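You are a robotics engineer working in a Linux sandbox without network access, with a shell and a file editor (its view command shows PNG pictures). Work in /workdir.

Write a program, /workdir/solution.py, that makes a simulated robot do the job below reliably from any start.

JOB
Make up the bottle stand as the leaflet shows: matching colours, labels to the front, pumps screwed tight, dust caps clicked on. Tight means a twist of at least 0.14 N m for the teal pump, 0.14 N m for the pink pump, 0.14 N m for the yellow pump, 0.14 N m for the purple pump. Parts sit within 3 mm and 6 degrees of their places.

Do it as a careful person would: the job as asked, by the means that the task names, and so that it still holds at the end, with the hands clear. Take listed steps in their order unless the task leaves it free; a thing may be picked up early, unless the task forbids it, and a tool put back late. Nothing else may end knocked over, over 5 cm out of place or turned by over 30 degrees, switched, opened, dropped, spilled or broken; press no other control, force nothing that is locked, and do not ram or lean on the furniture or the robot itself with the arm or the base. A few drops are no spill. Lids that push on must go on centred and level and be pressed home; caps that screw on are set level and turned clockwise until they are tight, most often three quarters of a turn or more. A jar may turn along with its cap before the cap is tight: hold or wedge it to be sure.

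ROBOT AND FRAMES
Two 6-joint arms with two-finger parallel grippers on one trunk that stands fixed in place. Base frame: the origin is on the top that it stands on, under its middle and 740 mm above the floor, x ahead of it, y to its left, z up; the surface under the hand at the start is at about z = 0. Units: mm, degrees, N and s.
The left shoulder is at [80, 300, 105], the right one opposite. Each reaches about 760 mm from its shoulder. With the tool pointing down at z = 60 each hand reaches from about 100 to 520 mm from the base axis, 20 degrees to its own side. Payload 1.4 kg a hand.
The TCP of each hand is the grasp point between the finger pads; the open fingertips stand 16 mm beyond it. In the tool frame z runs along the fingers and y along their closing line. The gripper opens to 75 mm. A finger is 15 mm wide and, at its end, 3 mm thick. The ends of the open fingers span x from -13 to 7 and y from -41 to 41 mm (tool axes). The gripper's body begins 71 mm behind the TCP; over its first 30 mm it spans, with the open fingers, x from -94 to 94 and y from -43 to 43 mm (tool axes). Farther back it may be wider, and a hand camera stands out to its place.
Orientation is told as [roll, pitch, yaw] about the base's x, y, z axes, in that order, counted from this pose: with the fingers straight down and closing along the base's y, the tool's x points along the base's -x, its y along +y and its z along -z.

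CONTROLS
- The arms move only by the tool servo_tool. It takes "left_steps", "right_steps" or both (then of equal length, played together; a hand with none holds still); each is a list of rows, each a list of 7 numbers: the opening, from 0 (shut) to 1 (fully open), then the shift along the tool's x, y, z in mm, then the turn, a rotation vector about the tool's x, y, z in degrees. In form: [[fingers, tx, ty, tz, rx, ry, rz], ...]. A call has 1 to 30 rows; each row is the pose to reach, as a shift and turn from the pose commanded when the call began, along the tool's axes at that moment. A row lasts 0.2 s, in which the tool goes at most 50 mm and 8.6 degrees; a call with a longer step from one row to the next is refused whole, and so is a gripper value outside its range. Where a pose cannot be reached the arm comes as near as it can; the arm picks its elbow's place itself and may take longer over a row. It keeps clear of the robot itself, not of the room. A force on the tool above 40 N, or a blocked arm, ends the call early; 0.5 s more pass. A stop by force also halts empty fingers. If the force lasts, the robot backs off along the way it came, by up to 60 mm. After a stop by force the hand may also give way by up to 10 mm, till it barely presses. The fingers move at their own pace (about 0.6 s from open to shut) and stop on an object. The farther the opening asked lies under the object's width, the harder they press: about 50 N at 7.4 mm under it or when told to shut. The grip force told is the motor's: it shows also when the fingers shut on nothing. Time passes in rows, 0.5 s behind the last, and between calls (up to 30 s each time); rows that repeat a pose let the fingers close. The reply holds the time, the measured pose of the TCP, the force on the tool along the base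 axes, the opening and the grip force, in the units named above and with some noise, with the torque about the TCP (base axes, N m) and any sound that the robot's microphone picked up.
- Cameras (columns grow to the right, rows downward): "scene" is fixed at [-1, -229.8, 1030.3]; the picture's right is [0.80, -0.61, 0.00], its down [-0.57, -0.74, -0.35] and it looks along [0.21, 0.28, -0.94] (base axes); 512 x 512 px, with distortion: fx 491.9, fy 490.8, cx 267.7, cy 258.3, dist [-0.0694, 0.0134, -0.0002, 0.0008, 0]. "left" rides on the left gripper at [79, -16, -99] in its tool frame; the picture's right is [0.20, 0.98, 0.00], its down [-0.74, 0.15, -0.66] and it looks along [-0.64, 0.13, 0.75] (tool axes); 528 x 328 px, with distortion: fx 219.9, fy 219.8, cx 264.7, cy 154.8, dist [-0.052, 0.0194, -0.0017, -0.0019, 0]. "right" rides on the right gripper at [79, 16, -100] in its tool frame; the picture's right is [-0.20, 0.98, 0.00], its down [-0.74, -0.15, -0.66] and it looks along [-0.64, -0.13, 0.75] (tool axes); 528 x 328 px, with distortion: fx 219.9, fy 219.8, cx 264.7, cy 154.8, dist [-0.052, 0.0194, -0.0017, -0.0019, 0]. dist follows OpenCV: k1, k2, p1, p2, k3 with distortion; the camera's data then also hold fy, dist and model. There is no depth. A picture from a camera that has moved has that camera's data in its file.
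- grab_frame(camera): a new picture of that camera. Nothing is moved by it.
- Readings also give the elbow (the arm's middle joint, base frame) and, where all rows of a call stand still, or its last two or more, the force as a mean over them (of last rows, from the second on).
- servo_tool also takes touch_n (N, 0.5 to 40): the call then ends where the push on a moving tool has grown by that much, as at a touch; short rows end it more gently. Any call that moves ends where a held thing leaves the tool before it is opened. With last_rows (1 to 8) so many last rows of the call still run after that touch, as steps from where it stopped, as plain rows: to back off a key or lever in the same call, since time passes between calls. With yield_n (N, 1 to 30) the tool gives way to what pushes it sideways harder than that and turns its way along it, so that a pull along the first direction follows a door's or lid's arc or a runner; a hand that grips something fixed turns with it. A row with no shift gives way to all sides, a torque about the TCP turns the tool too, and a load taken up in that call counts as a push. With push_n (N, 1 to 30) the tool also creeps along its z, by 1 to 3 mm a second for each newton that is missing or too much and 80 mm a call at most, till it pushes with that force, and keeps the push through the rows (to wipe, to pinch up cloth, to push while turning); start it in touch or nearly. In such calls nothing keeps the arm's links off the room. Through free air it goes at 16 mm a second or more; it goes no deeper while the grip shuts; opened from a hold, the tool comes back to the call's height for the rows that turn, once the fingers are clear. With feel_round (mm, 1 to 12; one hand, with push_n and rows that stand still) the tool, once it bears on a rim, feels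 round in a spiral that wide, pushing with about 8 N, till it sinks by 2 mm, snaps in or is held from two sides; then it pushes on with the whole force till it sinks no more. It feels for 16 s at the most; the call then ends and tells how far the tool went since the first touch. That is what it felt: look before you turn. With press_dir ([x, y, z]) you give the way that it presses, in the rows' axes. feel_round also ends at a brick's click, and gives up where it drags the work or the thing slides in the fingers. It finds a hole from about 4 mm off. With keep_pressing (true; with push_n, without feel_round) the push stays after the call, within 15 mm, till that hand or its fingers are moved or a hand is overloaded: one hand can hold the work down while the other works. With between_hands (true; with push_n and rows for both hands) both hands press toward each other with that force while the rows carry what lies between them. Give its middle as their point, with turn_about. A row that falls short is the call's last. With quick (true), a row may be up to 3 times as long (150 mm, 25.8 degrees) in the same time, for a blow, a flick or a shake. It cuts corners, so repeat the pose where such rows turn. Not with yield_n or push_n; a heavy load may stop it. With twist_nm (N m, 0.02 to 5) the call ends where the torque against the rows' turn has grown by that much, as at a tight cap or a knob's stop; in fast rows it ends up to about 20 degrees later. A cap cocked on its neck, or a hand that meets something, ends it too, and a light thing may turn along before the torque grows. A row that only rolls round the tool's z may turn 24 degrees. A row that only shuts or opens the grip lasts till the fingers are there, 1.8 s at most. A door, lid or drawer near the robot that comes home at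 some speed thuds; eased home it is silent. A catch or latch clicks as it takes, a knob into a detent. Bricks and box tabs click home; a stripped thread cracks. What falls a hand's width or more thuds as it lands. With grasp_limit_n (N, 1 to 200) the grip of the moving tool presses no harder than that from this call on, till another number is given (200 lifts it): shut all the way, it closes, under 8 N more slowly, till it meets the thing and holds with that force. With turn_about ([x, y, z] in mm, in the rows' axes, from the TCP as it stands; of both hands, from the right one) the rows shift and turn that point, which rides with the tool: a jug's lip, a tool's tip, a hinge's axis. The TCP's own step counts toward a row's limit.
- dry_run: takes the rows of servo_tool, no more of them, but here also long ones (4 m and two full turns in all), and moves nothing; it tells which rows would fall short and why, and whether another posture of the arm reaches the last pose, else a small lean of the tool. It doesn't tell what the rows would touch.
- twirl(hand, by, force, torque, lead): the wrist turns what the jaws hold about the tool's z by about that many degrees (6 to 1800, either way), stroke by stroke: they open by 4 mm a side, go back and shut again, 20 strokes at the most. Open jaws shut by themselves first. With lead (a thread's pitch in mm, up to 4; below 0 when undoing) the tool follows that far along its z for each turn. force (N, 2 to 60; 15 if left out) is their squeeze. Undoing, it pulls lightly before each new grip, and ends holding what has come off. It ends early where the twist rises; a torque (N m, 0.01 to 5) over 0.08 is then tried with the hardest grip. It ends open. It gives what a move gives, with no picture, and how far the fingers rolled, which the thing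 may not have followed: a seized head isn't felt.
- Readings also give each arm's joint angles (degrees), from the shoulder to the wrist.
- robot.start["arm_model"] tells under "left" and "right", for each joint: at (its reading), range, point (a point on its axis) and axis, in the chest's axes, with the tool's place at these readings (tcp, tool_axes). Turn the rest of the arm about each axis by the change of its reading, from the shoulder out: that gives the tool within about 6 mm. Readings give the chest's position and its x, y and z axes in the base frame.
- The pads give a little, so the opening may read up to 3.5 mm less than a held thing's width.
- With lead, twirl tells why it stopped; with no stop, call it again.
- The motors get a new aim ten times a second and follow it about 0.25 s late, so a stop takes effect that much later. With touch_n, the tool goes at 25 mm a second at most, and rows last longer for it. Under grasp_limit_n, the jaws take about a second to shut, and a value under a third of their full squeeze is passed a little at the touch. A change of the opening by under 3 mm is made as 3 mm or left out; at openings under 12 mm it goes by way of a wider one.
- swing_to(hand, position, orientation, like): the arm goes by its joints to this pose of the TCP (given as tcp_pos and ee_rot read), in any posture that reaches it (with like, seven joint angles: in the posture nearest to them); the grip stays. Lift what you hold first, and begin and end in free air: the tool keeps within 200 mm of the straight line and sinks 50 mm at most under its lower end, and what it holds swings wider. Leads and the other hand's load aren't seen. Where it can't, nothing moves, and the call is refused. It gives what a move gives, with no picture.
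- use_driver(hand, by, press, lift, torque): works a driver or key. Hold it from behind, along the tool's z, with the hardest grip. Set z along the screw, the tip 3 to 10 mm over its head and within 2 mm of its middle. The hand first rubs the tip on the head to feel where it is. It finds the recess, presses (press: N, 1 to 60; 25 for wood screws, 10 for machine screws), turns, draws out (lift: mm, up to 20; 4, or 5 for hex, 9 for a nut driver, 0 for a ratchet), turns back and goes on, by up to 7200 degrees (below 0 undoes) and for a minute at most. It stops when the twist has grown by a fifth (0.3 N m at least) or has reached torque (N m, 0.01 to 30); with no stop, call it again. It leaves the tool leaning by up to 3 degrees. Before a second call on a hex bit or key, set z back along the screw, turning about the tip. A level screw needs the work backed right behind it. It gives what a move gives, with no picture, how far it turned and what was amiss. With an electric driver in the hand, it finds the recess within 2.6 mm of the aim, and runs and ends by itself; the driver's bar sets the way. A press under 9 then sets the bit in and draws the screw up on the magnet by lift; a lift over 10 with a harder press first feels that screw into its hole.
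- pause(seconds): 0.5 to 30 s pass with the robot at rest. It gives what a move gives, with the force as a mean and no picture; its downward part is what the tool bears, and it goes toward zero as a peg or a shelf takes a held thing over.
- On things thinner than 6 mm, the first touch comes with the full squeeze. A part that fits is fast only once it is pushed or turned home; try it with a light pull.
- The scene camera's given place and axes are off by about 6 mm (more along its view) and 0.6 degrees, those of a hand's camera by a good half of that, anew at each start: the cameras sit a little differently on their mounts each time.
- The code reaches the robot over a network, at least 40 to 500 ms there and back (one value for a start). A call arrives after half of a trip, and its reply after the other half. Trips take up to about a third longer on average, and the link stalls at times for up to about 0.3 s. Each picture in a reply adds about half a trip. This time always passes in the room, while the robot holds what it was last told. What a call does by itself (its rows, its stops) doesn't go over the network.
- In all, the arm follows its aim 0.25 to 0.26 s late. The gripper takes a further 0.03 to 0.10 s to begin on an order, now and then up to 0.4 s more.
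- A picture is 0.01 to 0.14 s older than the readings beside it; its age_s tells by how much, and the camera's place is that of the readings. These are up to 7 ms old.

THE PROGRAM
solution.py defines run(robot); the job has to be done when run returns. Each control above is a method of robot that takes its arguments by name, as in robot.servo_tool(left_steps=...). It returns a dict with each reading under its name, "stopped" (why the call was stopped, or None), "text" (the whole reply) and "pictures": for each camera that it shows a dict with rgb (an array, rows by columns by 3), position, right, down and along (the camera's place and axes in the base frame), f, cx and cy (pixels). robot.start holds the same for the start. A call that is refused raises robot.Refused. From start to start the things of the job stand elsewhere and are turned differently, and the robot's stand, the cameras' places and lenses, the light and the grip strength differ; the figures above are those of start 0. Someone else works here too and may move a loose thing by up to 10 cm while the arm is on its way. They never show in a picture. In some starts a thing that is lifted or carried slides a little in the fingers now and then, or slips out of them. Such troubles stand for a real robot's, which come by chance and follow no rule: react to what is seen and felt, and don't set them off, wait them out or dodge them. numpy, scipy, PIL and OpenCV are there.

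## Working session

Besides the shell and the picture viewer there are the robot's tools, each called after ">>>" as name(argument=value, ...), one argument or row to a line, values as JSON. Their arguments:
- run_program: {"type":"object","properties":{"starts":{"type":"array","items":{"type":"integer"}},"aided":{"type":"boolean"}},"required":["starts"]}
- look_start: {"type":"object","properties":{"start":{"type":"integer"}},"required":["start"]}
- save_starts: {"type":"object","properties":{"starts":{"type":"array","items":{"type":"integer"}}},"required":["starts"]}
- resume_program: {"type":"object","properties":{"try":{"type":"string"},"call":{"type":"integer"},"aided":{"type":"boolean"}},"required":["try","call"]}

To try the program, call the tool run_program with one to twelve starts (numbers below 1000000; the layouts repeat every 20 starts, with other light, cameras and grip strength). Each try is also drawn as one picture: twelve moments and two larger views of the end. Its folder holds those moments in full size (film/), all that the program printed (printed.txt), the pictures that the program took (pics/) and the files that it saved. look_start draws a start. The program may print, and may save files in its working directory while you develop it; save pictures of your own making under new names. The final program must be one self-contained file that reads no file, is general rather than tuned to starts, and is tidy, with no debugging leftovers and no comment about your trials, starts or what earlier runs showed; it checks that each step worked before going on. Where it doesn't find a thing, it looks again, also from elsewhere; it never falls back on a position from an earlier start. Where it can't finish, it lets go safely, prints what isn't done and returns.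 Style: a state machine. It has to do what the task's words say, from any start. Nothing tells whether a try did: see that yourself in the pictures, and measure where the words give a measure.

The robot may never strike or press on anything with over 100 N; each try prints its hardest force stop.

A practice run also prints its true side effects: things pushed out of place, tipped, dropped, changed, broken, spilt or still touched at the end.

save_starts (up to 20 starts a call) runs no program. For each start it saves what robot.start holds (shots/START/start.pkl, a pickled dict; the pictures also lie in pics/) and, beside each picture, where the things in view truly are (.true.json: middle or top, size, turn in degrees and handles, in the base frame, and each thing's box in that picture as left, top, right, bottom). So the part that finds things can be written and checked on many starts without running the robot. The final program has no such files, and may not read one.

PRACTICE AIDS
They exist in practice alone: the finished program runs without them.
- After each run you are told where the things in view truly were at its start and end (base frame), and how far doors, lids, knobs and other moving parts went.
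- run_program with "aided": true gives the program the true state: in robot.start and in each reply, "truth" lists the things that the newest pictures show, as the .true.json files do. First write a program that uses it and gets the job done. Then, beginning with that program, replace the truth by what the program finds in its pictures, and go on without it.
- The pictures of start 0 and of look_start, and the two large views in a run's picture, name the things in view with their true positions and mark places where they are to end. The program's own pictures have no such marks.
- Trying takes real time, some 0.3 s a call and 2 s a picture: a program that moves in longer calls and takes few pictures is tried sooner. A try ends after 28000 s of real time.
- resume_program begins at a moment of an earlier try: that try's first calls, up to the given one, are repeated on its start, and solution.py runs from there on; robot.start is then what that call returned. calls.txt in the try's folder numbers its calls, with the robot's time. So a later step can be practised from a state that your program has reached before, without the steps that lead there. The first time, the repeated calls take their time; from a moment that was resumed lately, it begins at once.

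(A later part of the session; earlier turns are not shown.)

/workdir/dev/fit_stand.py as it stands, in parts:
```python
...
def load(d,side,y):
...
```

```bash
cd /workdir; cat src/40_calibration.py src/50_arm.py src/55_clearance.py
```

```text
# ---------------------------------------------------------------------------
# Calibration: from what the motors read to where the hand truly is
# ---------------------------------------------------------------------------

class Calibration:
    """Joint zeros, sag, base play, foot pose and hand pose, fitted to sightings of the stand."""

    USUAL = np.r_[0, 0.3, -1.2, 0, 0, 0, 0, 0.03, 0.22, 0.25, 1.3, 0, -0.13, np.zeros(6),
                  0.7, 0.1, -0.6, 0, 0, 0]
    SPREAD = np.r_[1.5, 2, 4, 4, 3, 4, 0.01, 0.05, 0.15, 0.2, 0.4, 0.01, 0.04,
                   25, 25, 6, 0.5, 0.5, 2, 0.5, 0.5, 0.5, 0.3, 0.3, 0.3]
    SCATTER = np.r_[0.35, 0.35, 0.35, 0.07, 0.07, 0.07]

    def __init__(self, foot, mount):
        self.foot, self.mount = shift(foot), mount
        self.values = self.USUAL.copy()
        self.covariance = np.diag(self.SPREAD ** 2)
        self.sightings = []

    @property
    def base(self):
        return self.foot @ from_vector(self.values[13:19])

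    def joint_errors(self, q, slack, values):
        errors = values[..., :6] + values[..., 6:12] * gravity_torque(q)
        errors[..., 0] += values[..., 12] * slack
        return errors

    def tool(self, q, slack=0.0, values=None):
        """The true tool pose; `slack` (-1 to 1) tells which way the base joint last ran."""
        values = self.values if values is None else values
        hand = arm_frames(q + self.joint_errors(q, slack, values))[-1]
        foot, tip = (from_vector(part.reshape(-1, 6)).reshape(values.shape[:-1] + (4, 4))
                     for part in (values[..., 13:19], values[..., 19:25]))
        return self.foot @ foot @ hand @ tip

    def joints(self, tool, slack=0.0):
        """The readings at which the tool truly has this pose."""
        foot, tip = from_vector(self.values[13:25].reshape(2, 6))
        q = true = arm_joints(inverse(self.foot @ foot) @ tool @ inverse(tip))
        for _ in range(3):
            q = true - self.joint_errors(q, slack, self.values)
        return q

    def doubt(self, q):
        """How far the camera's pose may be off at these readings, along and about its axes."""
        samples = self.values + np.linalg.cholesky(self.covariance).T
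        moved = inverse(self.tool(q) @ self.mount) @ self.tool(q, 0.0, samples) @ self.mount
        return np.hypot(norm(to_vector(moved).T), 2 * self.SCATTER)

    def learn(self, q, slack, camera, information):
        """Take in a measured camera pose."""
        scatter = np.linalg.inv(information / 2 + 1e-4 * np.eye(6)) + np.diag(self.SCATTER ** 2)
        self.sightings.append((q, slack, inverse(camera), np.linalg.inv(np.linalg.cholesky(scatter))))
        q, slack, seen, whiten = (np.array(column) for column in zip(*self.sightings))
        nudges = np.vstack([0 * self.values, 1e-2 * np.eye(len(self.values))])[:, None]
        prior = np.diag(self.SPREAD ** -2.0)
        for tolerance in (1e4, 200, 20, 20):
            cameras = self.tool(q, slack, self.values + nudges) @ self.mount
            errors = to_vector((seen @ cameras).reshape(-1, 4, 4)).reshape(len(nudges), -1, 6, 1)
            errors = (whiten @ errors)[..., 0]
            errors = errors / np.sqrt(1 + dot(errors[0], errors[0]) / tolerance)[:, None]
            errors = errors.reshape(len(nudges), -1)
            slopes = (errors[1:] - errors[0]) / 1e-2
            self.covariance = np.linalg.inv(slopes @ slopes.T + prior)
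            self.values = self.values - self.covariance @ (
                slopes @ errors[0] + prior @ (self.values - self.USUAL))


# ---------------------------------------------------------------------------
# One arm
# ---------------------------------------------------------------------------

FULL_OPENING = 75.0
JOINT_STIFFNESS = np.array([80.0, 80, 80, 10, 10, 10])      # N m per radian
WOBBLE = (0, 0.7, -0.6, 0.5, -0.42, 0.35, -0.3, 0.25, -0.2, 0.1, 0)       # degrees


def lookout(heading, roll=0.0, lean=18.0):
    """Joints that hold a hand high and near its arm's foot."""
    return arm_joints(tool_pose((190, 0, 178 + 1.2 * lean), 0, lean)) + [heading, 0, 0, 0, 0, roll]


class Arm:
    """Keeps an arm's readings and its commanded joints, and turns joint paths into rows."""

    def __init__(self, robot, side):
        self.robot, self.side = robot, side
        foot = np.r_[robot.start["arm_model"][side]["point"][0][:2], 0]
        self.foot, self.home = shift(foot), lookout(30 * np.sign(foot[1]))
        self.q, self.slack, self.grip = np.zeros(6), 0.0, FULL_OPENING
        self.take(robot.start)
        self.command, self.trim = self.q, np.zeros(6)
        self.load = self.hold = None        # the part in the fingers and its pose in the tool frame
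        camera = View(robot.start["pictures"][side]).pose
        self.calibration = Calibration(foot, inverse(self.as_read(self.q)) @ camera)

    def take(self, reply):
        def read(name):
            return np.array(reply[f"{self.side}_{name}"], float)

        turned = Rotation.from_euler("xyz", read("ee_rot"), degrees=True).as_matrix()
        q = arm_joints(inverse(self.foot) @ pose(turned, read("tcp_pos")) @ DOWN)
        self.slack = float(np.clip(self.slack + (q[0] - self.q[0]) / 0.15, -1, 1))
        self.q, self.opening = q, float(read("opening"))
        self.force, self.torque = read("ft_force"), read("torque")
        self.reply = reply

    def as_read(self, q):
        return self.foot @ arm_frames(q)[-1]

    @property
    def tool(self):
        return self.calibration.tool(self.q, self.slack)

    def drive(self, waypoints, pace=1.0, **options):
        """Command the joints through the waypoints; tells why the robot stopped early, if it did."""
        path = [self.command]
        for waypoint in waypoints:
            poses = self.as_read(np.linspace(path[-1], waypoint, 11))
            strides = 10 * to_vector(inverse(poses[:-1]) @ poses[1:])
            count = max(norm(strides[:, :3]).max() / 42, norm(strides[:, 3:]).max() / 7.8) / pace
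            path += list(np.linspace(path[-1], waypoint, int(count) + 2)[1:])
        for first in range(1, len(path), 30):
            part = np.array(path[first:first + 30])
            steps = to_vector(inverse(self.as_read(self.command)) @ self.as_read(part))
            rows = [[self.grip / FULL_OPENING, *step] for step in steps.tolist()]
            self.take(self.robot.servo_tool(**{f"{self.side}_steps": rows}, **options))
            self.command = self.q if self.reply["stopped"] else part[-1]
            if self.reply["stopped"]:
                return self.reply["stopped"]
        return None

    def slide(self, goal, step=8.0, **options):
        """Move the tool along a straight line to a pose, by `step` mm a row."""
        start = self.calibration.tool(self.command)
        way = to_vector(inverse(start) @ goal)
        shares = np.linspace(0, 1, int(max(norm(way[:3]), 3 * norm(way[3:])) / step) + 2)[1:]
        return self.drive(self.calibration.joints(start @ from_vector(shares[:, None] * way)), **options)

    def settle(self, goal, point=(0, 0, 0), tolerance=0.8, tries=5):
        """Bring a point of the tool to its place in a pose. A fading wobble shakes the joints
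        out of their friction, and what error is left goes into the next command."""
        for _ in range(tries):
            centre = self.calibration.joints(goal) + self.trim
            self.drive([centre + size * np.array([1, 1, -1, 1, 1, 1]) for size in WOBBLE])
            self.trim = self.trim + 0.6 * (self.calibration.joints(goal) - self.q).clip(-3, 3)
            error = norm((apply(self.tool, point) - apply(goal, point)) * [1, 1, 0.5])
            if error < tolerance:
                break
        return error

    def give(self, q, force, point):
        """The degrees by which the joints give when a point of the tool presses with this force."""
        points = apply(self.calibration.tool(q + np.vstack([0 * q, 0.01 * np.eye(6)])), point)
        return np.degrees((points[1:] - points[0]) @ force / np.radians(10) / JOINT_STIFFNESS)

    def set_grip(self, opening, **options):
        self.grip = opening
        self.drive([self.command] * 4, **options)


# ---------------------------------------------------------------------------
# Clearance and paths
# ---------------------------------------------------------------------------

TRAVEL_CLEARANCE = 22.0


def hand_spheres(opening, mount):
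    """Spheres (x, y, z, radius) in the tool frame that cover the fingers, the palm and the camera."""
    levels = [-section[0] for section in FINGER_SECTIONS]
    sizes = np.array([[*xs, *ys] for _, xs, ys in FINGER_SECTIONS])
    spheres = [(x, y, -85, 22) for x in (-74, -42, -10) for y in (-28, 0, 28)]
    for z in (14.3, 9, 3, -5, -14, -25, -38, -54):
        back, front, inner, outer = (np.interp(-z, levels, size) for size in sizes.T)
        radius = (outer - inner) / 2
        spheres += [(x, side * (opening / 2 + inner + radius), z, radius) for side in (1, -1)
                    for x in np.linspace(back + radius, front - radius, 3 if z > 0 else 4)]
    spheres += [(*apply(mount, (x, y, -11)), 18) for x in (-12, 12) for y in (-10, 10)]
    spheres += [(-44, 0, -130, 42), (15, 0, -125, 20), (50, 0, -125, 20)]
    return np.array(spheres, float)


def load_spheres(thing):
    """Spheres in a part's own frame that cover it."""
    if thing.kind is BOTTLE:
        return np.array([(x, y, z, 6) for x in (-15, 0, 15) for y in (-15, 0, 15)
                         for z in (6, 25, 45, 65)] + [(0, 0, 78, 11)], float)
    if thing.kind is PUMP:
        return np.array([(0, 0, z, 2) for z in np.linspace(2 - TUBE_LENGTH, 0, 8)]
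                        + [(0, 0, 13.7, 13.7), (0, 0, 38, 10)])
    return np.array([(0, 0, 13.7, 13.7), (0, 0, 20, 13.7)])


def placed(frame, spheres):
    centres = apply(frame, spheres[:, :3])
    return np.concatenate([centres, np.broadcast_to(spheres[:, 3:], centres.shape[:-1] + (1,))], -1)


def link_spheres(arm, q):
    """Spheres that cover the arm from the shoulder to the wrist."""
    shoulder, elbow, pitch, _, _ = arm_frames(q)
    links = [(shoulder, [(*UPPER_ARM * share, 50) for share in (0.45, 0.72, 1)]),
             (elbow, [(-60, 0, z, 42) for z in (60, 120, 180)]),
             (pitch, [(0, 0, 0, 50), (0, 0, -WRIST_LINK, 42), (55, 0, -WRIST_LINK, 42)])]
    return np.concatenate([placed(arm.foot @ frame, np.array(spheres, float))
                           for frame, spheres in links], -2)


class Room:
    """What one arm, with a given opening and load, has to keep clear of."""

    MAST = [cylinder(DARK, 60, 0, 150, edged=False), box(DARK, (-40, 30), (-110, 110), (150, 900), edged=False)]
    FOOT = [cylinder(DARK, 52, 0, 150, edged=False), box(DARK, (-38, 38), (-100, 100), (0, 6), edged=False)]

    def __init__(self, arm, other, bodies, opening, load=None, hold=None):
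        self.arm = arm
        self.spheres = hand_spheres(opening, arm.calibration.mount)
        if load is not None:
            self.spheres = np.vstack([self.spheres, placed(hold, load_spheres(load))])
        self.bodies = [*bodies, Body(self.MAST, np.eye(4)), Body(self.FOOT, other.calibration.base)]
        self.other = np.vstack([link_spheres(other, other.home), placed(other.calibration.tool(other.home), np.array(
            [(-10, 0, -15, 55), (-44, 0, -85, 75), (70, 0, -110, 55)], float))])

    @staticmethod
    def gap(spheres, bodies):
        nearest = np.full(spheres.shape[:-2], 100.0)
        for body in bodies:
            local = apply(inverse(body.pose), spheres[..., :3])
            for solid in body.solids:
                near = norm(local - solid.centre) < solid.radius + spheres[..., 3] + 30
                gaps = np.full(near.shape, 100.0)
                gaps[near] = solid.distance(local[near]) - spheres[near][:, 3]
                nearest = np.minimum(nearest, gaps.min(-1))
        return nearest

    def clearance(self, q):
        """The least gap to anything, for each row of joints."""
        hand = placed(self.arm.calibration.tool(q), self.spheres)
        whole = np.concatenate([hand, link_spheres(self.arm, q)], -2)
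        to_other = norm(whole[..., None, :3] - self.other[:, :3]) - whole[..., 3:] - self.other[:, 3]
        return np.min([self.gap(whole, self.bodies), to_other.min((-1, -2)) - 15,
                       self.gap(hand, [Body(self.FOOT, self.arm.calibration.base)]),
                       (whole[..., 2] - whole[..., 3]).min(-1)], 0)

    def length(self, a, b):
        return norm((a - b) * [5, 5, 5, 4, 3, 2])

    def passable(self, a, b):
        """Whether a straight joint move stays clear; it may leave and reach narrow places."""
        length = self.length(a, b)
        shares = np.linspace(0, 1, int(length / 14) + 2)
        gaps = self.clearance(a + shares[:, None] * (b - a))
        needed = np.minimum(gaps[0] + 0.08 * length * shares, gaps[-1] + 0.08 * length * (1 - shares))
        return (gaps >= np.minimum(needed, TRAVEL_CLEARANCE) - 4).all()

    def stopovers(self, q):
        """Clear poses above and behind the one given, the nearest first."""
        tool, foot = self.arm.calibration.tool(q), self.arm.foot[:3, 3]
        heading = turn(2, bearing(tool[:3, 3] - foot))
        poses = [shift(tool[:3, 3] + apply(heading, (-back, aside, up))) @ heading @ turn(1, -lean)
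                 @ inverse(heading) @ pose(tool[:3, :3])
                 for up in (0, 25, 55, 90, 130) for back in (-50, 0, 50, 110)
                 for aside in (-50, 0, 50) for lean in (0, 12, 25)]
        joints = self.arm.calibration.joints(np.array(poses))
        joints = joints[joint_margin(joints) > 0]
        joints = joints[self.clearance(joints) > TRAVEL_CLEARANCE]
        order = np.argsort(self.length(joints, q))
        return [q, *joints[order[np.unique(np.linspace(0, len(order) - 1, min(len(order), 14)).astype(int))]]]

    def route(self, start, goal):
        """Waypoints of a clear way, or None."""
        if self.passable(start, goal):
            return [goal]
        outs = [q for q in self.stopovers(start) if self.passable(start, q)]
        ins = [q for q in self.stopovers(goal) if self.passable(q, goal)]
        ways = sorted(itertools.product(outs, ins), key=lambda way: self.length(
            np.array([start, *way]), np.array([*way, goal])).sum())
        return next(([a, b, goal] for a, b in ways if self.passable(a, b)), None)
```

```bash
cd /workdir; cat src/60_cell.py src/65_planning.py
```

```text
# ---------------------------------------------------------------------------
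# The work cell: both arms and what is known of the table
# ---------------------------------------------------------------------------

class Setback(Exception):
    """A step did not work out."""


class HandView(View):
    """A hand camera's picture, with the readings at which it was taken."""

    def __init__(self, arm):
        super().__init__(arm.robot.grab_frame(camera=arm.side)["pictures"][arm.side])
        self.arm, self.q, self.slack = arm, arm.q, arm.slack
        self.given_mount = inverse(arm.as_read(arm.q)) @ self.pose
        self.robot_parts = [Body(hand_solids(round(arm.opening)), arm.tool)]
        self.refresh()

    def refresh(self):
        """Place the camera by the arm's latest calibration."""
        self.tool = self.robot_parts[0].pose = self.arm.calibration.tool(self.q, self.slack)
        self.pose = self.tool @ self.arm.calibration.mount


def levelled(frame):
    return standing(frame[:3, 3] * [1, 1, 0], bearing(frame[:3, 0]))


class Cell:
    """Looks, travels and keeps track of where the things are."""

    UNSEEN = Body([box(DARK, (100, 900), (-900, 900), (0, 128), edged=False),
                   box(DARK, (480, 900), (-900, 900), (0, 280), edged=False)], np.eye(4))

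    def __init__(self, robot):
        self.robot = robot
        self.arms = [Arm(robot, "left"), Arm(robot, "right")]
        self.stand = Body(stand_solids(), None)
        self.leaflet = Thing(leaflet_solids(), None, LEAFLET, WHITE)
        self.holder = Thing(holder_solids(), None, HOLDER, WOOD)
        self.bottles = [Thing(bottle_solids(colour), None, BOTTLE, colour) for colour in SET_COLOURS]
        self.pumps = [Thing(pump_solids(colour), None, PUMP, colour) for colour in SET_COLOURS]
        self.caps = [Thing(cap_solids(GREY), None, CAP, GREY) for _ in SET_COLOURS]
        self.things = [self.leaflet, *self.bottles, *self.pumps, self.holder, *self.caps]
        self.surveyed = False

    def known(self, *without):
        """All bodies whose place is known, but for those given."""
        return [body for body in (self.stand, *self.things)
                if body.pose is not None and body not in without]

    def other(self, arm):
        return self.arms[arm is self.arms[0]]

    def room(self, arm, opening, without=(), load=None, hold=None):
        bodies = self.known(load, *without) if self.surveyed else [self.UNSEEN]
        return Room(arm, self.other(arm), bodies, opening, load, hold)

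    # Moving about

    def travel(self, arm, goal):
        """Go to these joint angles by a clear way."""
        waypoints = self.room(arm, arm.opening, load=arm.load, hold=arm.hold).route(arm.q, goal)
        if waypoints is None:
            raise Setback(f"no clear way for the {arm.side} arm")
        stopped = arm.drive([q + arm.trim for q in (*waypoints, goal, goal)], 0.7 if arm.load else 1.0)
        if stopped:
            raise Setback(f"the {arm.side} arm was stopped: {stopped}")

    def park(self, arm):
        if abs(arm.q - arm.home).max() > 4:
            self.travel(arm, arm.home)

    # Looking

    def look(self, arm):
        view = HandView(arm)
        self.sight_stand(view)
        return view

    def sight_stand(self, view):
        """Correct the arm's calibration by the stand, where the view shows it."""
        calibration, others, fit = view.arm.calibration, self.known(self.stand), None
        view.refresh()
        doubt = calibration.doubt(view.q)
        if doubt[3:].max() < 1:
            fit = fit_body(self.stand, [view], others, 5 * doubt, (6, 4, 2, 2), view.pose)
        if fit is None or fit.support < 0.65:
            fit = None if self.surveyed else spot_stand(view, self.stand, others)
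        if fit is not None and fit.matched > 50:
            camera = self.stand.pose @ inverse(fit.pose) @ view.pose
            if (abs(to_vector(inverse(view.pose) @ camera)) < 6 * doubt + [8, 8, 8, 2, 2, 2]).all():
                calibration.learn(view.q, view.slack, camera, fit.information)
                view.refresh()

    def sweep(self, arm):
        """Pictures of the table all round one arm."""
        poses = np.array([lookout(heading) for heading in (70, 35, 0, -35, -70)]
                         + [lookout(heading, 105, 5) for heading in (-60, -15, 30)]
                         + [lookout(heading, -105, 5) for heading in (-30, 15, 60)])
        self.park(self.other(arm))
        arm.set_grip(FULL_OPENING)
        views = []
        for q in poses[self.room(arm, FULL_OPENING).clearance(poses) > TRAVEL_CLEARANCE]:
            self.travel(arm, q)
            views.append(HandView(arm))
        return views

    @staticmethod
    def find_mount(arm, views):
        """Find where the camera truly sits on the hand, from the outline of the fingers."""
        given = views[0].given_mount
        for view in views:
            view.pose, view.robot_parts[0].pose = given, shift(-1000 * Z)
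        fingers = Body(hand_solids(round(arm.opening)), np.eye(4))
        fit = fit_body(fingers, views, [], (3.5, 3.5, 3.5, 0.35, 0.35, 0.35), (20, 12, 6, 3, 2), given)
        arm.calibration.mount = inverse(fit.pose) @ given
        for view in views:
            view.refresh()

    def find_stand(self, views):
        """Place the stand by the picture that shows it best; all else is then measured from it."""
        fits = [spot_stand(view, self.stand, []) for view in views]
        fits = [(fit.matched * (1 if isinstance(view, HandView) else 10), fit.pose)
                for view, fit in zip(views, fits) if fit is not None and abs(fit.pose[2, 3]) < 70]
        if not fits:
            raise Setback("the stand is not to be seen")
        self.stand.pose = levelled(max(fits, key=lambda entry: entry[0])[1])

    def calibrate(self, arm, count=11):
        """Look at the stand from postures that differ as much as can be."""
        self.park(self.other(arm))
        poses = np.random.default_rng(0).uniform([-85, -45, 45, -20, -28, -110],
                                                 [85, 55, 150, 85, 28, 110], (80000, 6))
        tools = arm.calibration.tool(poses)
        poses = poses[(abs(tools[:, 2, 3] - 200) < 35) & (tools[:, 2, 2] < -0.8)]
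        poses = poses[self.room(arm, FULL_OPENING).clearance(poses) > TRAVEL_CLEARANCE + 8]
        top = apply(self.stand.pose, np.mgrid[-50:40:3j, -135:135:8j, 34:35].reshape(3, -1).T)
        local = apply(inverse(arm.calibration.tool(poses) @ arm.calibration.mount), top)
        across, down = (local[..., axis] / np.maximum(local[..., 2], 1) for axis in (0, 1))
        shown = ((abs(across) < 1.1) & (down > -0.68) & (down < np.where(abs(across) < 0.2, 0.35, -0.15)))
        poses = poses[shown.mean(1) >= 0.75 * shown.mean(1).max()]
        chosen, views = [arm.q], []
        for _ in range(count):
            gaps = norm((poses[:, None] - np.array(chosen)) * [1, 1, 1, 1, 1.5, 0.7])
            chosen.append(poses[gaps.min(1).argmax()])
        for q in sorted(chosen[1:], key=lambda q: q[5]):
            self.travel(arm, q)
            views.append(self.look(arm))
        return views

    def find_things(self, views, things):
        """Place these things by the views; tells which of them were not found."""
        for view in views:
            view.refresh()
        votes = Votes(views)
        for thing in things:
            thing.pose = search(thing, thing.kind.rests, votes, self.known(thing))
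        return [thing for thing in things if thing.pose is None]

    def survey(self):
        for arm in self.arms:
            arm.slide(shift(45 * Z) @ arm.tool @ turn(1, -10), 20)
        views = []
        for arm in self.arms:
            seen = self.sweep(arm)
            self.find_mount(arm, seen)
            views += seen
        self.find_stand([View(self.robot.grab_frame(camera="scene")["pictures"]["scene"]), *views])
        for view in nearest_views(self.stand, views, len(views)):
            self.sight_stand(view)
        for arm in reversed(self.arms):
            views += self.calibrate(arm)
        self.views = views
        missing = self.find_things(views, self.things)
        self.surveyed = True
        return missing


# ---------------------------------------------------------------------------
# Choosing an arm and a grasp
# ---------------------------------------------------------------------------

PAD = np.array([-2.5, 0.0, 8.0])        # middle of the finger pads in the tool frame
FINGER_GAP = 9.0                        # on each side of a part, before gripping and after letting go
HOVER = 16.0                            # under a carried part, before it is let down
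LEANS = (0, 8, 15, 22, 28, 34, 40, -10, -20)


@dataclass
class Plan:
    arm: Arm
    grasp: np.ndarray       # the tool in the part's frame
    goal: np.ndarray        # the part's pose at the end
    cost: float


def raised(frame, heights):
    return shift(np.multiply.outer(heights, Z)) @ frame


def grasps_of(kind, lean):
    """The grasps with one lean, all round a part."""
    tips = tool_pose((0, 0, 0), 0, lean) @ shift(-PAD)
    dip = -apply(tips, [(x, 0, z) for z, xs, _ in FINGER_SECTIONS[:1] for x in xs])[:, 2].min()
    yaws = np.arange(0, 360, 15 if kind.round else 90)
    return standing((kind.tip_height + dip) * Z, yaws) @ tips


def rise_off(kind):
    """How far open fingers have to rise to be clear above a part."""
    return kind.height - kind.tip_height + 12


def strain(room, tools, top):
    """How hard it is for an arm to move between each pose and `top` mm above it; inf if it can't."""
    q = room.arm.calibration.joints(raised(tools[:, None], [0, 8, top / 2, top]))
    margin = joint_margin(q).min(1)
    cost = np.full(len(tools), np.inf)
    able = np.flatnonzero(margin > 0)
    gaps = room.clearance(q[able])
    cost[able] = (np.where(gaps.min(1) > 1.5, 0, np.inf) + 2 * np.exp(-margin[able] / 3)
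                  + 6 * np.exp(-gaps[:, 1:].min(1).clip(0) / 4) + (q[able, 0, 5] / 130) ** 2)
    return cost


def plans_for(cell, thing, goals, lift, drop, without=()):
    """The ways of taking a part up by `lift` and letting it down by `drop` into one of the goals."""
    kind, plans = thing.kind, []
    for arm in cell.arms:
        room = cell.room(arm, kind.width + 2 * FINGER_GAP, (thing, *without))
        for lean in LEANS:
            grasps = grasps_of(kind, lean)
            taking = strain(room, thing.pose @ grasps, max(lift, rise_off(kind)))
            for index in np.argsort(taking)[:1 if kind.round else None]:
                if np.isfinite(taking[index]):
                    leaving = strain(room, goals @ grasps[index], max(drop, rise_off(kind)))
                    plans += [Plan(arm, grasps[index], goal, taking[index] + cost + (lean / 22) ** 2)
                              for goal, cost in zip(goals, leaving) if np.isfinite(cost)]
    return sorted(plans, key=lambda plan: plan.cost)
```

```bash
cd /workdir; for f in pre sk e5 e6 e7 e8 e9 e10 e11 mock lib t8 mont; do echo "## $f"; cat dev/$f.py; done; ls runs; ls runs/008_start5 | head; ls shots
```

```text
## pre
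import pickle, time, traceback
np.set_printoptions(precision=2,suppress=True,linewidth=200)
class Recorder:
    def __init__(s,robot): s.r=robot; s.start=robot.start; s.Refused=robot.Refused; s.log=[]
    def __getattr__(s,n):
        def f(**k):
            r=getattr(s.r,n)(**k); s.log.append((n,k,r)); return r
        return f
    def save(s): pickle.dump((s.start,s.log),open('log.pkl','wb'))
def run(robot):
    rec=Recorder(robot)
    try: main(rec)
    except Exception: print(traceback.format_exc()[-900:])
    rec.save()
CID={v:k for k,v in SET_COLOURS.items()}
def tr(robot,cam,*words):
    T=robot.grab_frame(camera=cam)['truth']; return [(t['name'][:8],t['centre'],t['yaw'],t['tilt'],t['foot_top_z']) for t in T if all(w in t['name'] for w in words)]
def dump(c,name):
    import copy
    pickle.dump(dict(n=len(c.robot.log),stand=c.stand.pose,things=[t.pose for t in c.things],arms=[dict(command=a.command,trim=a.trim,grip=a.grip,slack=a.slack,hold=a.hold,load=c.things.index(a.load) if a.load else None,cal=dict(a.calibration.__dict__)) for a in c.arms]),open(name+'.pkl','wb')); print('dump',name,len(c.robot.log))
def restore(robot,d):
    for cam in ('left','right'): robot.start.setdefault('pictures',{})[cam]=robot.grab_frame(camera=cam)['pictures'][cam]
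    c=Cell(robot); c.surveyed=True; c.stand.pose=d['stand']
    for t,p in zip(c.things,d['things']): t.pose=p
    for a,e in zip(c.arms,d['arms']):
        a.calibration.__dict__.update(e.pop('cal')); a.__dict__.update(e); a.load=None if a.load is None else c.things[a.load]
    return c
## sk
def st(a,tag,ref): print(tag,to_vector(inverse(ref)@(a.tool@a.hold if a.hold is not None else a.tool@DOWN)).round(1),'o%.1f'%a.opening,a.force,a.torque[2],a.reply['stopped'] or '',[l for l in a.reply['text'].split('\n') if not l.startswith(('left','right','chest','time'))] or '')
def pick(c,p,t,lift):
    a=p.arm; c.park(c.other(a)); k=t.kind; a.grip=k.width+2*FINGER_GAP
    c.travel(a,a.calibration.joints(raised(t.pose@p.grasp,rise_off(k)))); v=c.look(a)
    f=fit_body(t,[v],c.known(t),(3,3,.5,.2,.2,0 if k.round else 4)); print(t.name,a.side,'lean %.0f'%(180-tilt_of(p.grasp)),'fit',to_vector(inverse(t.pose)@f.pose),f.support); t.pose=f.pose
    a.slide(t.pose@p.grasp); a.settle(t.pose@p.grasp,tolerance=1.2); a.set_grip(0,grasp_limit_n=k.squeeze); a.load,a.hold=t,inverse(a.tool)@t.pose; st(a,'grip',t.pose)
    a.slide(raised(t.pose@p.grasp,lift)); t.pose=None
def inhand(c,a):
    v=HandView(a); t=a.load; f=fit_body(t.at(v.tool@a.hold),[v],[],(2,1,2,.5,2,1),frame=v.tool); h=inverse(v.tool)@f.pose; print(' inhand',to_vector(h@inverse(a.hold)),f.matched,f.expected); a.hold=h
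    v.robot_parts.append(t.at(f.pose)); c.sight_stand(v); return v
def above(c,p,drop):
    a=p.arm; c.travel(a,a.calibration.joints(raised(p.goal,drop+HOVER)@inverse(a.hold))); inhand(c,a)
def down(a,goal,h,**k): a.slide(raised(goal,h)@inverse(a.hold),4,**k); st(a,' down%d'%h,goal)
def letgo(c,a):
    t=a.load; t.pose=a.tool@a.hold; a.load=a.hold=None; a.set_grip(t.kind.width+2*FINGER_GAP); a.slide(raised(a.tool,rise_off(t.kind)))
## e5
def main(robot):
    t=time.process_time(); c=Cell(robot); m=c.survey(); print('missing',[x.name for x in m],[len(a.calibration.sightings) for a in c.arms],time.process_time()-t)
## e6
def main(robot):
    c=Cell(robot); c.survey(); T=robot.grab_frame(camera='scene')['truth']
    S=[t for t in T if t['name']=='bottle stand'][0]; W=c.stand.pose@shift(-np.array([320,S['centre'][1],0]))
    for t in T:
        if 'refill' in t['name']: c.bottles[CID[t['name'].split()[0]]].pose=W@standing(t['centre'][:2]+[0],t['yaw']+90)
    for x in c.caps: x.pose=None
    for x,t in zip(c.caps,[t for t in T if 'cap' in t['name']]): x.pose=W@standing(t['centre'][:2]+[0])
    dump(c,'s0')
    for b in c.bottles:
        goal=c.stand.pose@shift([0,(1.5-b.colour)*68,2]); P=plans_for(c,b,goal[None],30,34+HOVER)
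        if not P: print('no plan',b.name); continue
        p=P[0]; a=p.arm; pick(c,p,b,40); above(c,p,32)
        print(' settle',a.settle(raised(goal,37)@inverse(a.hold),a.hold[:3,3])); down(a,goal,24)
        if (a.tool@a.hold)[2,3]<31: down(a,goal,-8); down(a,goal,0)
        letgo(c,a); print(tr(robot,a.side,'refill',SET_COLOURS[b.colour]))
    dump(c,'s1')
## e7
def main(robot):
    print([k for k in robot.start])
    robot.start.update(robot.pause(seconds=.5))
    c=restore(robot,pickle.load(open('/workdir/runs/008_start5/s1.pkl','rb')))
    for b in c.bottles: b.pose=c.stand.pose@shift([0,(1.5-b.colour)*68,12])
    for k in range(4):
        seat=c.bottles[k].pose@standing(72*Z,np.arange(0,360,15)); P=plans_for(c,c.pumps[k],seat,68,76+10); print(k,[(p.arm.side,round(180-tilt_of(p.grasp)),round(p.cost,1)) for p in P[:1]])
    t=c.pumps[3]; p=P[0]; a=p.arm; goal=p.goal
    pick(c,p,t,70); above(c,p,70)
    print(' settle',a.settle(raised(goal,82)@inverse(a.hold),apply(a.hold,-62*Z))); inhand(c,a); down(a,goal,66); down(a,goal,22); inhand(c,a)
    a.settle(raised(goal,20)@inverse(a.hold))
    for h in (12,8,4,0,-4): down(a,goal,h)
    print(tr(robot,a.side,'purple'))
    letgo(c,a); print(tr(robot,a.side,'purple')); dump(c,'s2')
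## e8
def main(robot):
    c=restore(robot,pickle.load(open('/workdir/runs/009_start5/s2.pkl','rb'))); t=c.pumps[3]; a=c.arms[1]
    P=c.bottles[3].pose@shift(78*Z); t.pose=P; h=bearing(P[:3,3]-a.foot[:3,3]); g=grasps_of(PUMP,0)[0]
    G=lambda y,z=0: P@standing(z*Z,h+y)@g
    a.grip=45; c.travel(a,a.calibration.joints(G(70,50))); c.look(a); a.slide(G(70)); z=0
    for k in range(5):
        a.settle(G(70,z)); a.set_grip(0,grasp_limit_n=10); st(a,'grip',P)
        for y in (35,0,-35,-70):
            a.drive(a.calibration.joints(np.array([G(u,z-2) for u in np.linspace(y+28,y,5)]))+a.trim); st(a,y,P)
        print(tr(robot,a.side,'purple'))
        a.set_grip(45); z-=1; a.drive(a.calibration.joints(np.array([G(u,z) for u in np.linspace(-63,70,20)]))+a.trim)
    print([t for t in robot.grab_frame(camera='right')['truth'] if 'purple p' in t['name']])
## e9
def main(robot):
    c=restore(robot,pickle.load(open('/workdir/runs/009_start5/s2.pkl','rb'))); t=c.pumps[3]; a=c.arms[1]; a.command=a.q; a.trim*=0
    P=c.bottles[3].pose@shift(73*Z); t.pose=P; h=bearing(P[:3,3]-a.foot[:3,3]); g=grasps_of(PUMP,0)[0]
    G=lambda y,z=0: P@standing(z*Z,h+y)@g
    a.grip=45; z=0
    for F in (8,8,12,20,50):
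        a.settle(G(70,z)); a.set_grip(0,grasp_limit_n=F); out=[]
        for y in range(50,-71,-20):
            a.drive(a.calibration.joints(np.array([G(u,z-2) for u in np.linspace(y+14,y,3)]))+a.trim); p=tr(robot,a.side,'purple p')
            out.append('%.2f/%s%s'%(a.torque[2],p and int(p[0][2]),[l for l in a.reply['text'].split('\n') if not l.startswith(('left','right','chest','time'))] or ''))
        print(F,a.reply['right_finger_force'],*out,tr(robot,a.side,'purple'),tr(robot,a.side,'stand')[0][1:3])
        a.set_grip(45); a.drive(a.calibration.joints(np.array([G(u,z) for u in np.linspace(-63,70,20)]))+a.trim)
## e10
def main(robot):
    c=restore(robot,pickle.load(open('/workdir/runs/009_start5/s2.pkl','rb'))); t=c.pumps[3]; a=c.arms[1]; a.command=a.q; a.trim*=0
    t.pose=c.bottles[3].pose@shift(70.5*Z); a.slide(raised(a.tool,60))
    seat=t.pose@standing(18*Z,np.arange(0,360,15)); cap=c.caps[0]; p=plans_for(c,cap,seat,30,45)[0]; goal=p.goal
    pick(c,p,cap,40); above(c,p,29); v=inhand(c,a)
    f=fit_body(t,[v],c.known(t),(1,1,1,.2,.2,0)); print(to_vector(inverse(t.pose)@f.pose),f.matched,f.expected)
    print(' settle',a.settle(raised(goal,34)@inverse(a.hold),a.hold[:3,3])); inhand(c,a)
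    for h in (24,16,10): down(a,goal,h)
    a.settle(raised(goal,10)@inverse(a.hold),a.hold[:3,3]); inhand(c,a)
    for h in (5,0,-5,-10,-15,-20,-25,-30,0): down(a,goal,h); print([x[1:] for x in tr(robot,a.side,'cap') if x[1][2]>50])
    letgo(c,a); print([x[1:] for x in tr(robot,a.side,'cap') if x[1][2]>50]); dump(c,'s3')
## e11
def main(robot):
    c=restore(robot,pickle.load(open('/workdir/runs/013_start5/s3.pkl','rb'))); t=c.pumps[3]; a=c.arms[1]
    P=c.bottles[3].pose@shift(124*Z); h=bearing(P[:3,3]-a.foot[:3,3]); tip=np.array([0,0,16.]); G=P@tool_pose((0,0,0),h,0)@shift(-tip)
    a.set_grip(12,grasp_limit_n=200); a.slide(raised(G,15)); a.settle(raised(G,4),tip); q=a.calibration.joints(G)
    for F in (3,8,12,16,20,24,28,32,15,0):
        a.drive(np.linspace(a.command,q+a.trim+a.give(q,-F*Z,tip),4)[1:]); st(a,F,P); print('   ',(a.command-a.q).round(1),[x[1:] for x in tr(robot,a.side,'cap') if x[1][2]>50])
    a.slide(raised(G,15)); a.set_grip(45); print([x[1:] for x in tr(robot,a.side,'cap') if x[1][2]>50])
## mock
from lib import *
TR=pickle.load(open('/workdir/tmp/truth.pkl','rb'))
CID={v:k for k,v in SET_COLOURS.items()}
def true_things(T):
    out=[]
    for t in T:
        n=t['name']; P=standing(t['centre'][:2]+[0],t['yaw']+90); c=CID.get(n.split()[0])
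        if 'leaflet' in n: out.append(Thing(leaflet_solids(),P@shift(-96*X),LEAFLET,WHITE))
        elif 'stand' in n: out.append(Thing(stand_solids(),P@shift(7.7*X),Kind('stand',[],[]),WHITE))
        elif 'holder' in n: out.append(Thing(holder_solids(),P@turn(2,-90),HOLDER,WOOD))
        elif 'bottle' in n: out.append(Thing(bottle_solids(c),P,BOTTLE,c))
        elif 'pump' in n: out.append(Thing(pump_solids(c),P@shift(76*Z),PUMP,c))
        elif 'cap' in n: out.append(Thing(cap_solids(GREY),P,CAP,GREY))
    return out
RGB=np.array([(40,130,125),(220,120,140),(215,175,50),(95,65,150),(215,212,205),(135,148,158),(45,45,45),(150,110,70),(92,112,140)],float)
class Mock:
    class Refused(Exception): pass
    def __init__(s,n):
        s.start=pickle.load(open(f'/workdir/shots/{n}/start.pkl','rb')); s.things=true_things(TR[n]); rng=np.random.default_rng(n); s.calls=0; s.pics=0; s.t=0
        s.cmd={};s.cal={};s.given={};s.open={}
        for side in ('left','right'):
            a=Arm(s,side); s.cmd[side]=a.as_read(a.q); s.given[side]=a.calibration.mount; s.open[side]=75.
            c=a.calibration; c.values[:6]+=rng.normal(0,[.5,.5,.5,2.5,1.5,2.5]); c.values[13:16]+=rng.normal(0,[8,3,2]); c.mount=c.mount@from_vector(rng.normal(0,[3,3,3,.2,.2,.2])); s.cal[side]=c
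    def tool(s,side): c=s.cal[side]; return c.tool(arm_joints(inverse(c.foot)@s.cmd[side]))
    def reply(s,stopped=None):
        r=dict(stopped=stopped,text='',time_s=s.t); s.calls+=1
        for side,T in s.cmd.items():
            r.update({side+'_tcp_pos':T[:3,3],side+'_ee_rot':Rotation.from_matrix((T@DOWN)[:3,:3]).as_euler('xyz',degrees=True),side+'_opening':s.open[side],side+'_ft_force':[0,0,0],side+'_torque':[0,0,0]})
        return r
    def servo_tool(s,**k):
        for side in s.cmd:
            rows=k.get(side+'_steps')
            if rows:
                assert len(rows)<=30; R=np.array(rows); d=np.diff(np.vstack([0*R[0],R]),axis=0); assert norm(d[:,1:4]).max()<50
                Ts=from_vector(np.vstack([0*R[0],R])[:,1:]); assert norm(to_vector(inverse(Ts[:-1])@Ts[1:])[:,3:]).max()<8.6
                s.cmd[side]=s.cmd[side]@from_vector(rows[-1][1:]); s.open[side]=75*rows[-1][0]; s.t+=.7+.2*len(rows)
        return s.reply()
    def grab_frame(s,camera):
        p=dict(s.start['pictures'][camera]); v=View(p); s.pics+=1
        if camera!='scene':
            G=s.cmd[camera]@s.given[camera]; p.update(right=G[:3,0],down=G[:3,1],along=G[:3,2],position=G[:3,3]); v.pose=s.tool(camera)@s.cal[camera].mount
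        px=np.moveaxis(np.mgrid[:v.size[1],:v.size[0]],0,-1)[...,::-1].reshape(-1,2).astype(float)
        d,c,o=v.cast(px,s.things+[Body(hand_solids(round(s.open[a])),s.tool(a)) for a in s.cmd])
        p['rgb']=RGB[c].reshape(v.image.shape).astype(np.uint8); return dict(pictures={camera:p})
class Replay:
    class Refused(Exception): pass
    def __init__(s,d): s.start,s.log=pickle.load(open(glob.glob(f'/workdir/runs/{d}/log.pkl')[0],'rb')); s.i=0
    def __getattr__(s,n):
        def f(**k):
            if s.i>=len(s.log): raise EOFError('end of log')
            m,kk,r=s.log[s.i]; s.i+=1
            if m!=n: raise EOFError(f'call {s.i}: {n} instead of {m}')
            return r
        return f
def compare(c,true):
    S=[t for t in true if t.kind.name=='stand'][0]; W=S.pose@inverse(c.stand.pose); out=[]
    for t in c.things:
        U=[u for u in true if u.name==t.name]
        if t.pose is None: out.append(t.name+' MISSING'+str(len(U))); continue
        if not U: out.append(t.name+' EXTRA'); continue
        P=W@t.pose; u=min(U,key=lambda u:norm(u.pose[:3,3]-P[:3,3])); e=norm(u.pose[:3,3]-P[:3,3]); a=0 if t.kind.round else wrap(bearing(P[:3,0])-bearing(u.pose[:3,0]),180 if t.kind is HOLDER else 360)
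        out.append('%.0f'%e+('' if t.kind.round else '/%.0f'%a))
    return 'anchor %.0f/%.1f '%(norm(S.pose[:3,3]-c.stand.pose[:3,3]),bearing(W[:3,0]))+' '.join(out)
if __name__=='__main__':
    for n in sys.argv[1:]:
        r=Mock(int(n)); c=Cell(r); t=time.time(); c.survey(); print(n,compare(c,r.things),[len(a.calibration.sightings) for a in c.arms],r.calls,r.pics,round(time.time()-t))
## lib
import glob,pickle,sys,time,json
for _f in sorted(glob.glob('/workdir/src/[0-8]*.py')): exec(compile(open(_f).read(),_f,'exec'))
sys.path.insert(0,'/workdir/dev')
from mont import mont
np.set_printoptions(precision=2,suppress=True,linewidth=200)
def show(view,bodies,others=(),s=2,box_=None,snap=2,flip=False):
    im=cv2.resize((view.image[...,::-1]*255).clip(0,255).astype(np.uint8),None,fx=s,fy=s,interpolation=cv2.INTER_CUBIC); allp=[]
    for b in bodies:
        o=Outline(view,b,[x for x in list(bodies)+list(others) if x is not b]); P=o.pixels.copy(); allp.append(P)
        if snap:
            o.snap(snap)
            for u in o.pixels[o.found]: cv2.circle(im,tuple(((u+.5)*s-.5).round().astype(int).tolist()),1,(0,255,0),-1)
        for u in P: cv2.circle(im,tuple(((u+.5)*s-.5).round().astype(int).tolist()),1,(0,0,255),-1)
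    if box_ is not None:
        if np.ndim(box_)==0:
            P=np.vstack(allp); c=(P.mean(0) if len(P) else view.size/2); c=np.clip(c,box_,view.size-box_); box_=[c[0]-box_,c[1]-box_,c[0]+box_,c[1]+box_]
        x0,y0,x1,y1=(int(v*s) for v in box_); im=im[y0:y1,x0:x1]
    return im[::-1,::-1].copy() if flip else im
PAL={TEAL:(128,128,0),PINK:(160,120,255),YELLOW:(0,220,255),PURPLE:(200,50,130),WHITE:(255,255,255),GREY:(0,200,0),DARK:(50,50,50),WOOD:(30,80,150),TABLE:(200,120,60)}
def classimg(view):
    im=np.zeros(view.image.shape,np.uint8)
    for c in (TABLE,DARK,WHITE,GREY,WOOD,TEAL,PINK,YELLOW,PURPLE): im[view.colours[c]>127]=PAL[c]
    return im
## t8
from mock import *
for n in sys.argv[1:]:
    r=Replay('007_start'+n); c=Cell(r); c.survey(); print(n,compare(c,true_things(TR[int(n)])))
mont([show(v,c.known(),s=1,flip=True,snap=0) for v in c.views[:10]+c.views[-11:-1]],4,'/workdir/tmp/a.png')
## mont
import sys, cv2, numpy as np
def mont(ims, cols, out, scale=1.0):
    ims=[cv2.resize(i,None,fx=scale,fy=scale,interpolation=cv2.INTER_CUBIC) if scale!=1 else i for i in ims]
    h=max(i.shape[0] for i in ims); w=max(i.shape[1] for i in ims)
    rows=(len(ims)+cols-1)//cols
    M=np.zeros((rows*h,cols*w,3),np.uint8)
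    for k,i in enumerate(ims):
        M[k//cols*h:k//cols*h+i.shape[0],k%cols*w:k%cols*w+i.shape[1]]=i
    cv2.imwrite(out,M)
if __name__=='__main__':
    out,cols,scale=sys.argv[1],int(sys.argv[2]),float(sys.argv[3])
    ims=[]
    for f in sys.argv[4:]:
        i=cv2.imread(f); cv2.putText(i,'/'.join(f.split('/')[-3:]).replace('pics/',''),(2,12),0,0.4,(0,0,255),1); ims.append(i)
    mont(ims,cols,out,scale)
002_start0
003_start0
003_start12
003_start5
003_start9
004_start20
005_start0
005_start5
006_start0
007_start0
007_start13
007_start4
008_start5
009_start5
010_start5
011_start5
012_start5
013_start5
014_start5
calls.txt
film
film.png
log.pkl
pics
printed.txt
s0.pkl
s1.pkl
solution.py
0
1
10
11
12
13
14
15
16
17
18
19
2
3
4
5
6
7
8
9
```

View /workdir/runs/014_start5/film.png

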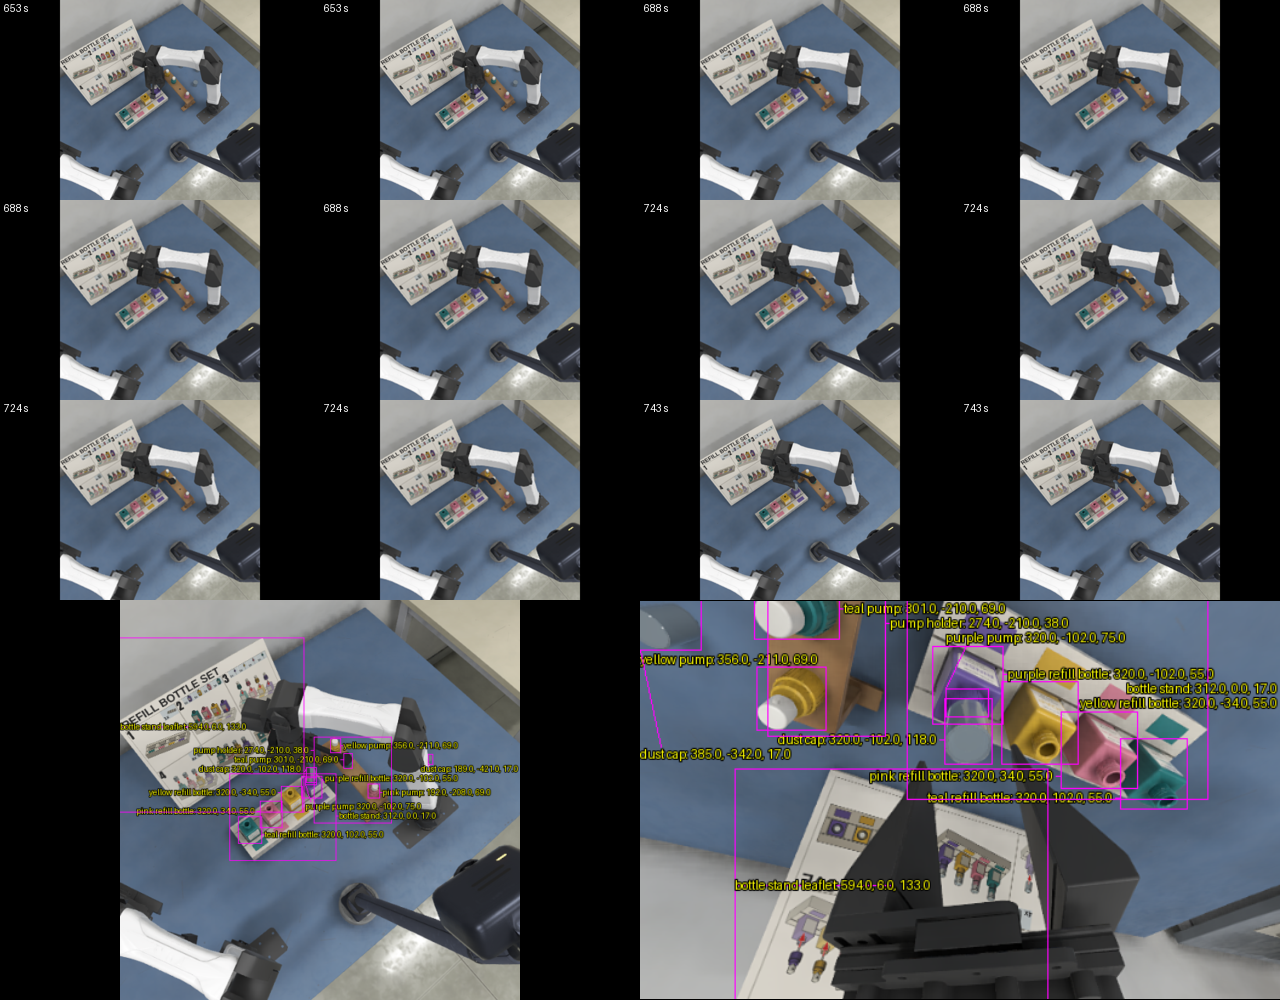

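```bash
cd /workdir; ls runs/014_start5/film runs/008_start5/pics | head -40; cat runs/008_start5/printed.txt | head -40; python - <<'E'
import pickle
TR=pickle.load(open('tmp/truth.pkl','rb'))
for t in TR[0]: print(t)
print({n:len(TR[n]) for n in TR})
E
```

```text
runs/008_start5/pics:
000_left.json
000_left.png
000_right.json
000_right.png
000_scene.json
000_scene.png
007_left.json
007_left.png
010_left.json
010_left.png
012_left.json
012_left.png
015_left.json
015_left.png
017_left.json
017_left.png
021_left.json
021_left.png
023_left.json
023_left.png
026_left.json
026_left.png
030_left.json
030_left.png
033_left.json
033_left.png
035_left.json
035_left.png
041_right.json
041_right.png
043_right.json
043_right.png
046_right.json
046_right.png
048_right.json
048_right.png
051_right.json
051_right.png
053_right.json
dump s0 99
teal bottle left lean 8 fit [-0.36  0.94 -1.17  0.13 -0.14 -1.25] 0.9337349397590361
grip [0. 0. 0. 0. 0. 0.] o39.4 [-1.5  0.1 -0.4] -0.01  
 inhand [-0.94  0.24  0.92  0.04  0.4   0.3 ] 132 153
 settle 0.6336597584386319
 down24 [ 0.1 -0.5 26.2  0.   0.   0. ] o39.4 [ 0.8 -0.7  1. ] -0.02  
 down-8 [ 0.9 -0.6  8.4 -0.4 -0.7 -0. ] o39.4 [ 1.7 -1.4 11.1] 0.0  
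 down0 [ 1.  -0.4  8.9 -0.4 -0.7  0. ] o39.4 [-2.3  1.4  4.1] 0.0  
[('teal ref', [320.0, 102.0, 55.0], -89.0, 0, [12.0, 98.0])]
pink bottle left lean 0 fit [-0.18 -0.55  0.21 -0.12  0.17  1.01] 0.9098360655737705
grip [-0. -0.  0. -0. -0.  0.] o39.4 [-0.9  0.3  1.3] 0.03  
 inhand [ 0.31  0.39  3.1  -0.3  -1.47  0.36] 89 98
 settle 0.5031980973118358
 down24 [ 0.2 -0.2 24.6  0.   0.1  0.1] o39.4 [ 0.6 -0.2 -0.2] -0.01  
 down-8 [ 0.7 -0.3  8.2 -0.3 -0.2  0.2] o39.4 [ 2.8 -4.  10.3] -0.02  
 down0 [ 0.7  0.1  8.8 -0.3 -0.2  0.1] o39.4 [-1.6  1.7  3.6] 0.0  
[('pink ref', [320.0, 34.0, 55.0], -90.0, 0, [12.0, 98.0])]
yellow bottle left lean 8 fit [-0.05 -0.05 -0.34 -0.21  0.17  0.07] 0.9016393442622951
grip [ 0.  0. -0. -0.  0.  0.] o39.4 [-0.4  0.  -0.5] 0.03  
 inhand [ 0.07 -0.4  -0.45  0.07 -0.15 -0.09] 78 108
 settle 0.5496212699636776
 down24 [ 0.6  0.  23.9  0.2  0.2  0. ] o39.4 [ 0.6 -1.1 -0.1] 0.0  
 down-8 [ 0.3  0.4  8.4 -0.7 -0.4  0.1] o39.4 [-1.9  2.   5.6] 0.02  
 down0 [ 0.4  0.5  8.9 -0.7 -0.5  0.1] o39.4 [-2.6  2.  -0.1] -0.01  
[('yellow r', [320.0, -34.0, 55.0], -90.0, 0, [12.0, 98.0])]
purple bottle left lean 15 fit [-0.71  1.72 -0.29 -0.03 -0.02 -1.8 ] 0.6370967741935484
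grip [ 0. -0.  0.  0.  0. -0.] o39.4 [ 0.  -0.2 -0.7] -0.03  
 inhand [-1.78 -0.47  1.19  0.59 -0.51 -0.15] 65 111
 settle 1.0883107846981759
 down24 [ 0.2  1.  20.3  0.3  0.3  0.2] o39.4 [ 1.1 -1.7  0.6] 0.02  
 down-8 [ 0.3  1.   9.1 -0.6 -0.4  0.3] o39.4 [ 2.6 -3.1  8.5] 0.01  
 down0 [ 0.   0.9  9.3 -0.6 -0.4  0.2] o39.4 [-3.4  4.6  1.5] -0.01  
[('purple r', [320.0, -102.0, 55.0], -90.0, 0, [12.0, 98.0])]
dump s1 166
{'name': 'teal refill bottle', 'centre': [330.0, 377.0, 43.0], 'size': [40.0, 40.0, 86.0], 'yaw': -25.0, 'tilt': 0, 'foot_top_z': [0.0, 86.0], 'box': [357, -22, 494, 65]}
{'name': 'pink refill bottle', 'centre': [256.0, 238.0, 43.0], 'size': [40.0, 40.0, 86.0], 'yaw': -88.0, 'tilt': 0, 'foot_top_z': [0.0, 86.0]}
{'name': 'yellow refill bottle', 'centre': [190.0, 383.0, 43.0], 'size': [40.0, 40.0, 86.0], 'yaw': -96.0, 'tilt': 0, 'foot_top_z': [0.0, 86.0]}
{'name': 'purple refill bottle', 'centre': [363.0, 287.0, 43.0], 'size': [40.0, 40.0, 86.0], 'yaw': 54.0, 'tilt': 0, 'foot_top_z': [0.0, 86.0], 'box': [219, -23, 309, 81]}
{'name': 'teal pump', 'centre': [334.0, -226.0, 69.0], 'size': [27.0, 27.0, 109.0], 'yaw': -90.0, 'tilt': 0, 'foot_top_z': [14.0, 123.0]}
{'name': 'pink pump', 'centre': [224.0, -226.0, 69.0], 'size': [27.0, 27.0, 109.0], 'yaw': -90.0, 'tilt': 0, 'foot_top_z': [14.0, 123.0]}
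{'name': 'dust cap', 'centre': [170.0, -368.0, 17.0], 'size': [28.0, 28.0, 33.0], 'yaw': 100.0, 'tilt': 0, 'foot_top_z': [0.0, 33.0]}
{'name': 'yellow pump', 'centre': [389.0, -226.0, 69.0], 'size': [27.0, 27.0, 109.0], 'yaw': -90.0, 'tilt': 0, 'foot_top_z': [14.0, 123.0]}
{'name': 'dust cap', 'centre': [430.0, -325.0, 17.0], 'size': [28.0, 28.0, 33.0], 'yaw': -112.0, 'tilt': 0, 'foot_top_z': [0.0, 33.0]}
{'name': 'purple pump', 'centre': [279.0, -226.0, 69.0], 'size': [27.0, 27.0, 109.0], 'yaw': -90.0, 'tilt': 0, 'foot_top_z': [14.0, 123.0]}
{'name': 'dust cap', 'centre': [269.0, -408.0, 17.0], 'size': [28.0, 28.0, 33.0], 'yaw': -108.0, 'tilt': 0, 'foot_top_z': [0.0, 33.0]}
{'name': 'pump holder', 'centre': [306.0, -226.0, 38.0], 'size': [242.0, 90.0, 76.0], 'yaw': 0.0, 'tilt': 0, 'foot_top_z': [0.0, 76.0]}
{'name': 'bottle stand', 'centre': [312.0, 50.0, 17.0], 'size': [280.0, 105.0, 34.0], 'yaw': -90.0, 'tilt': 0, 'foot_top_z': [0.0, 34.0], 'box': [67, -22, 146, -7]}
{'name': 'bottle stand leaflet', 'centre': [607.0, -12.0, 133.0], 'size': [420.0, 193.0, 265.0], 'yaw': -97.0, 'tilt': 0, 'foot_top_z': [0.0, 265.0], 'box': [-26, 89, 164, 334]}
{0: 14, 1: 14, 2: 15, 3: 15, 4: 15, 5: 14, 6: 14, 7: 14, 8: 14, 9: 15, 10: 15, 11: 15, 12: 15, 13: 15, 14: 14, 15: 14, 16: 15, 17: 14, 18: 12, 19: 15}
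```

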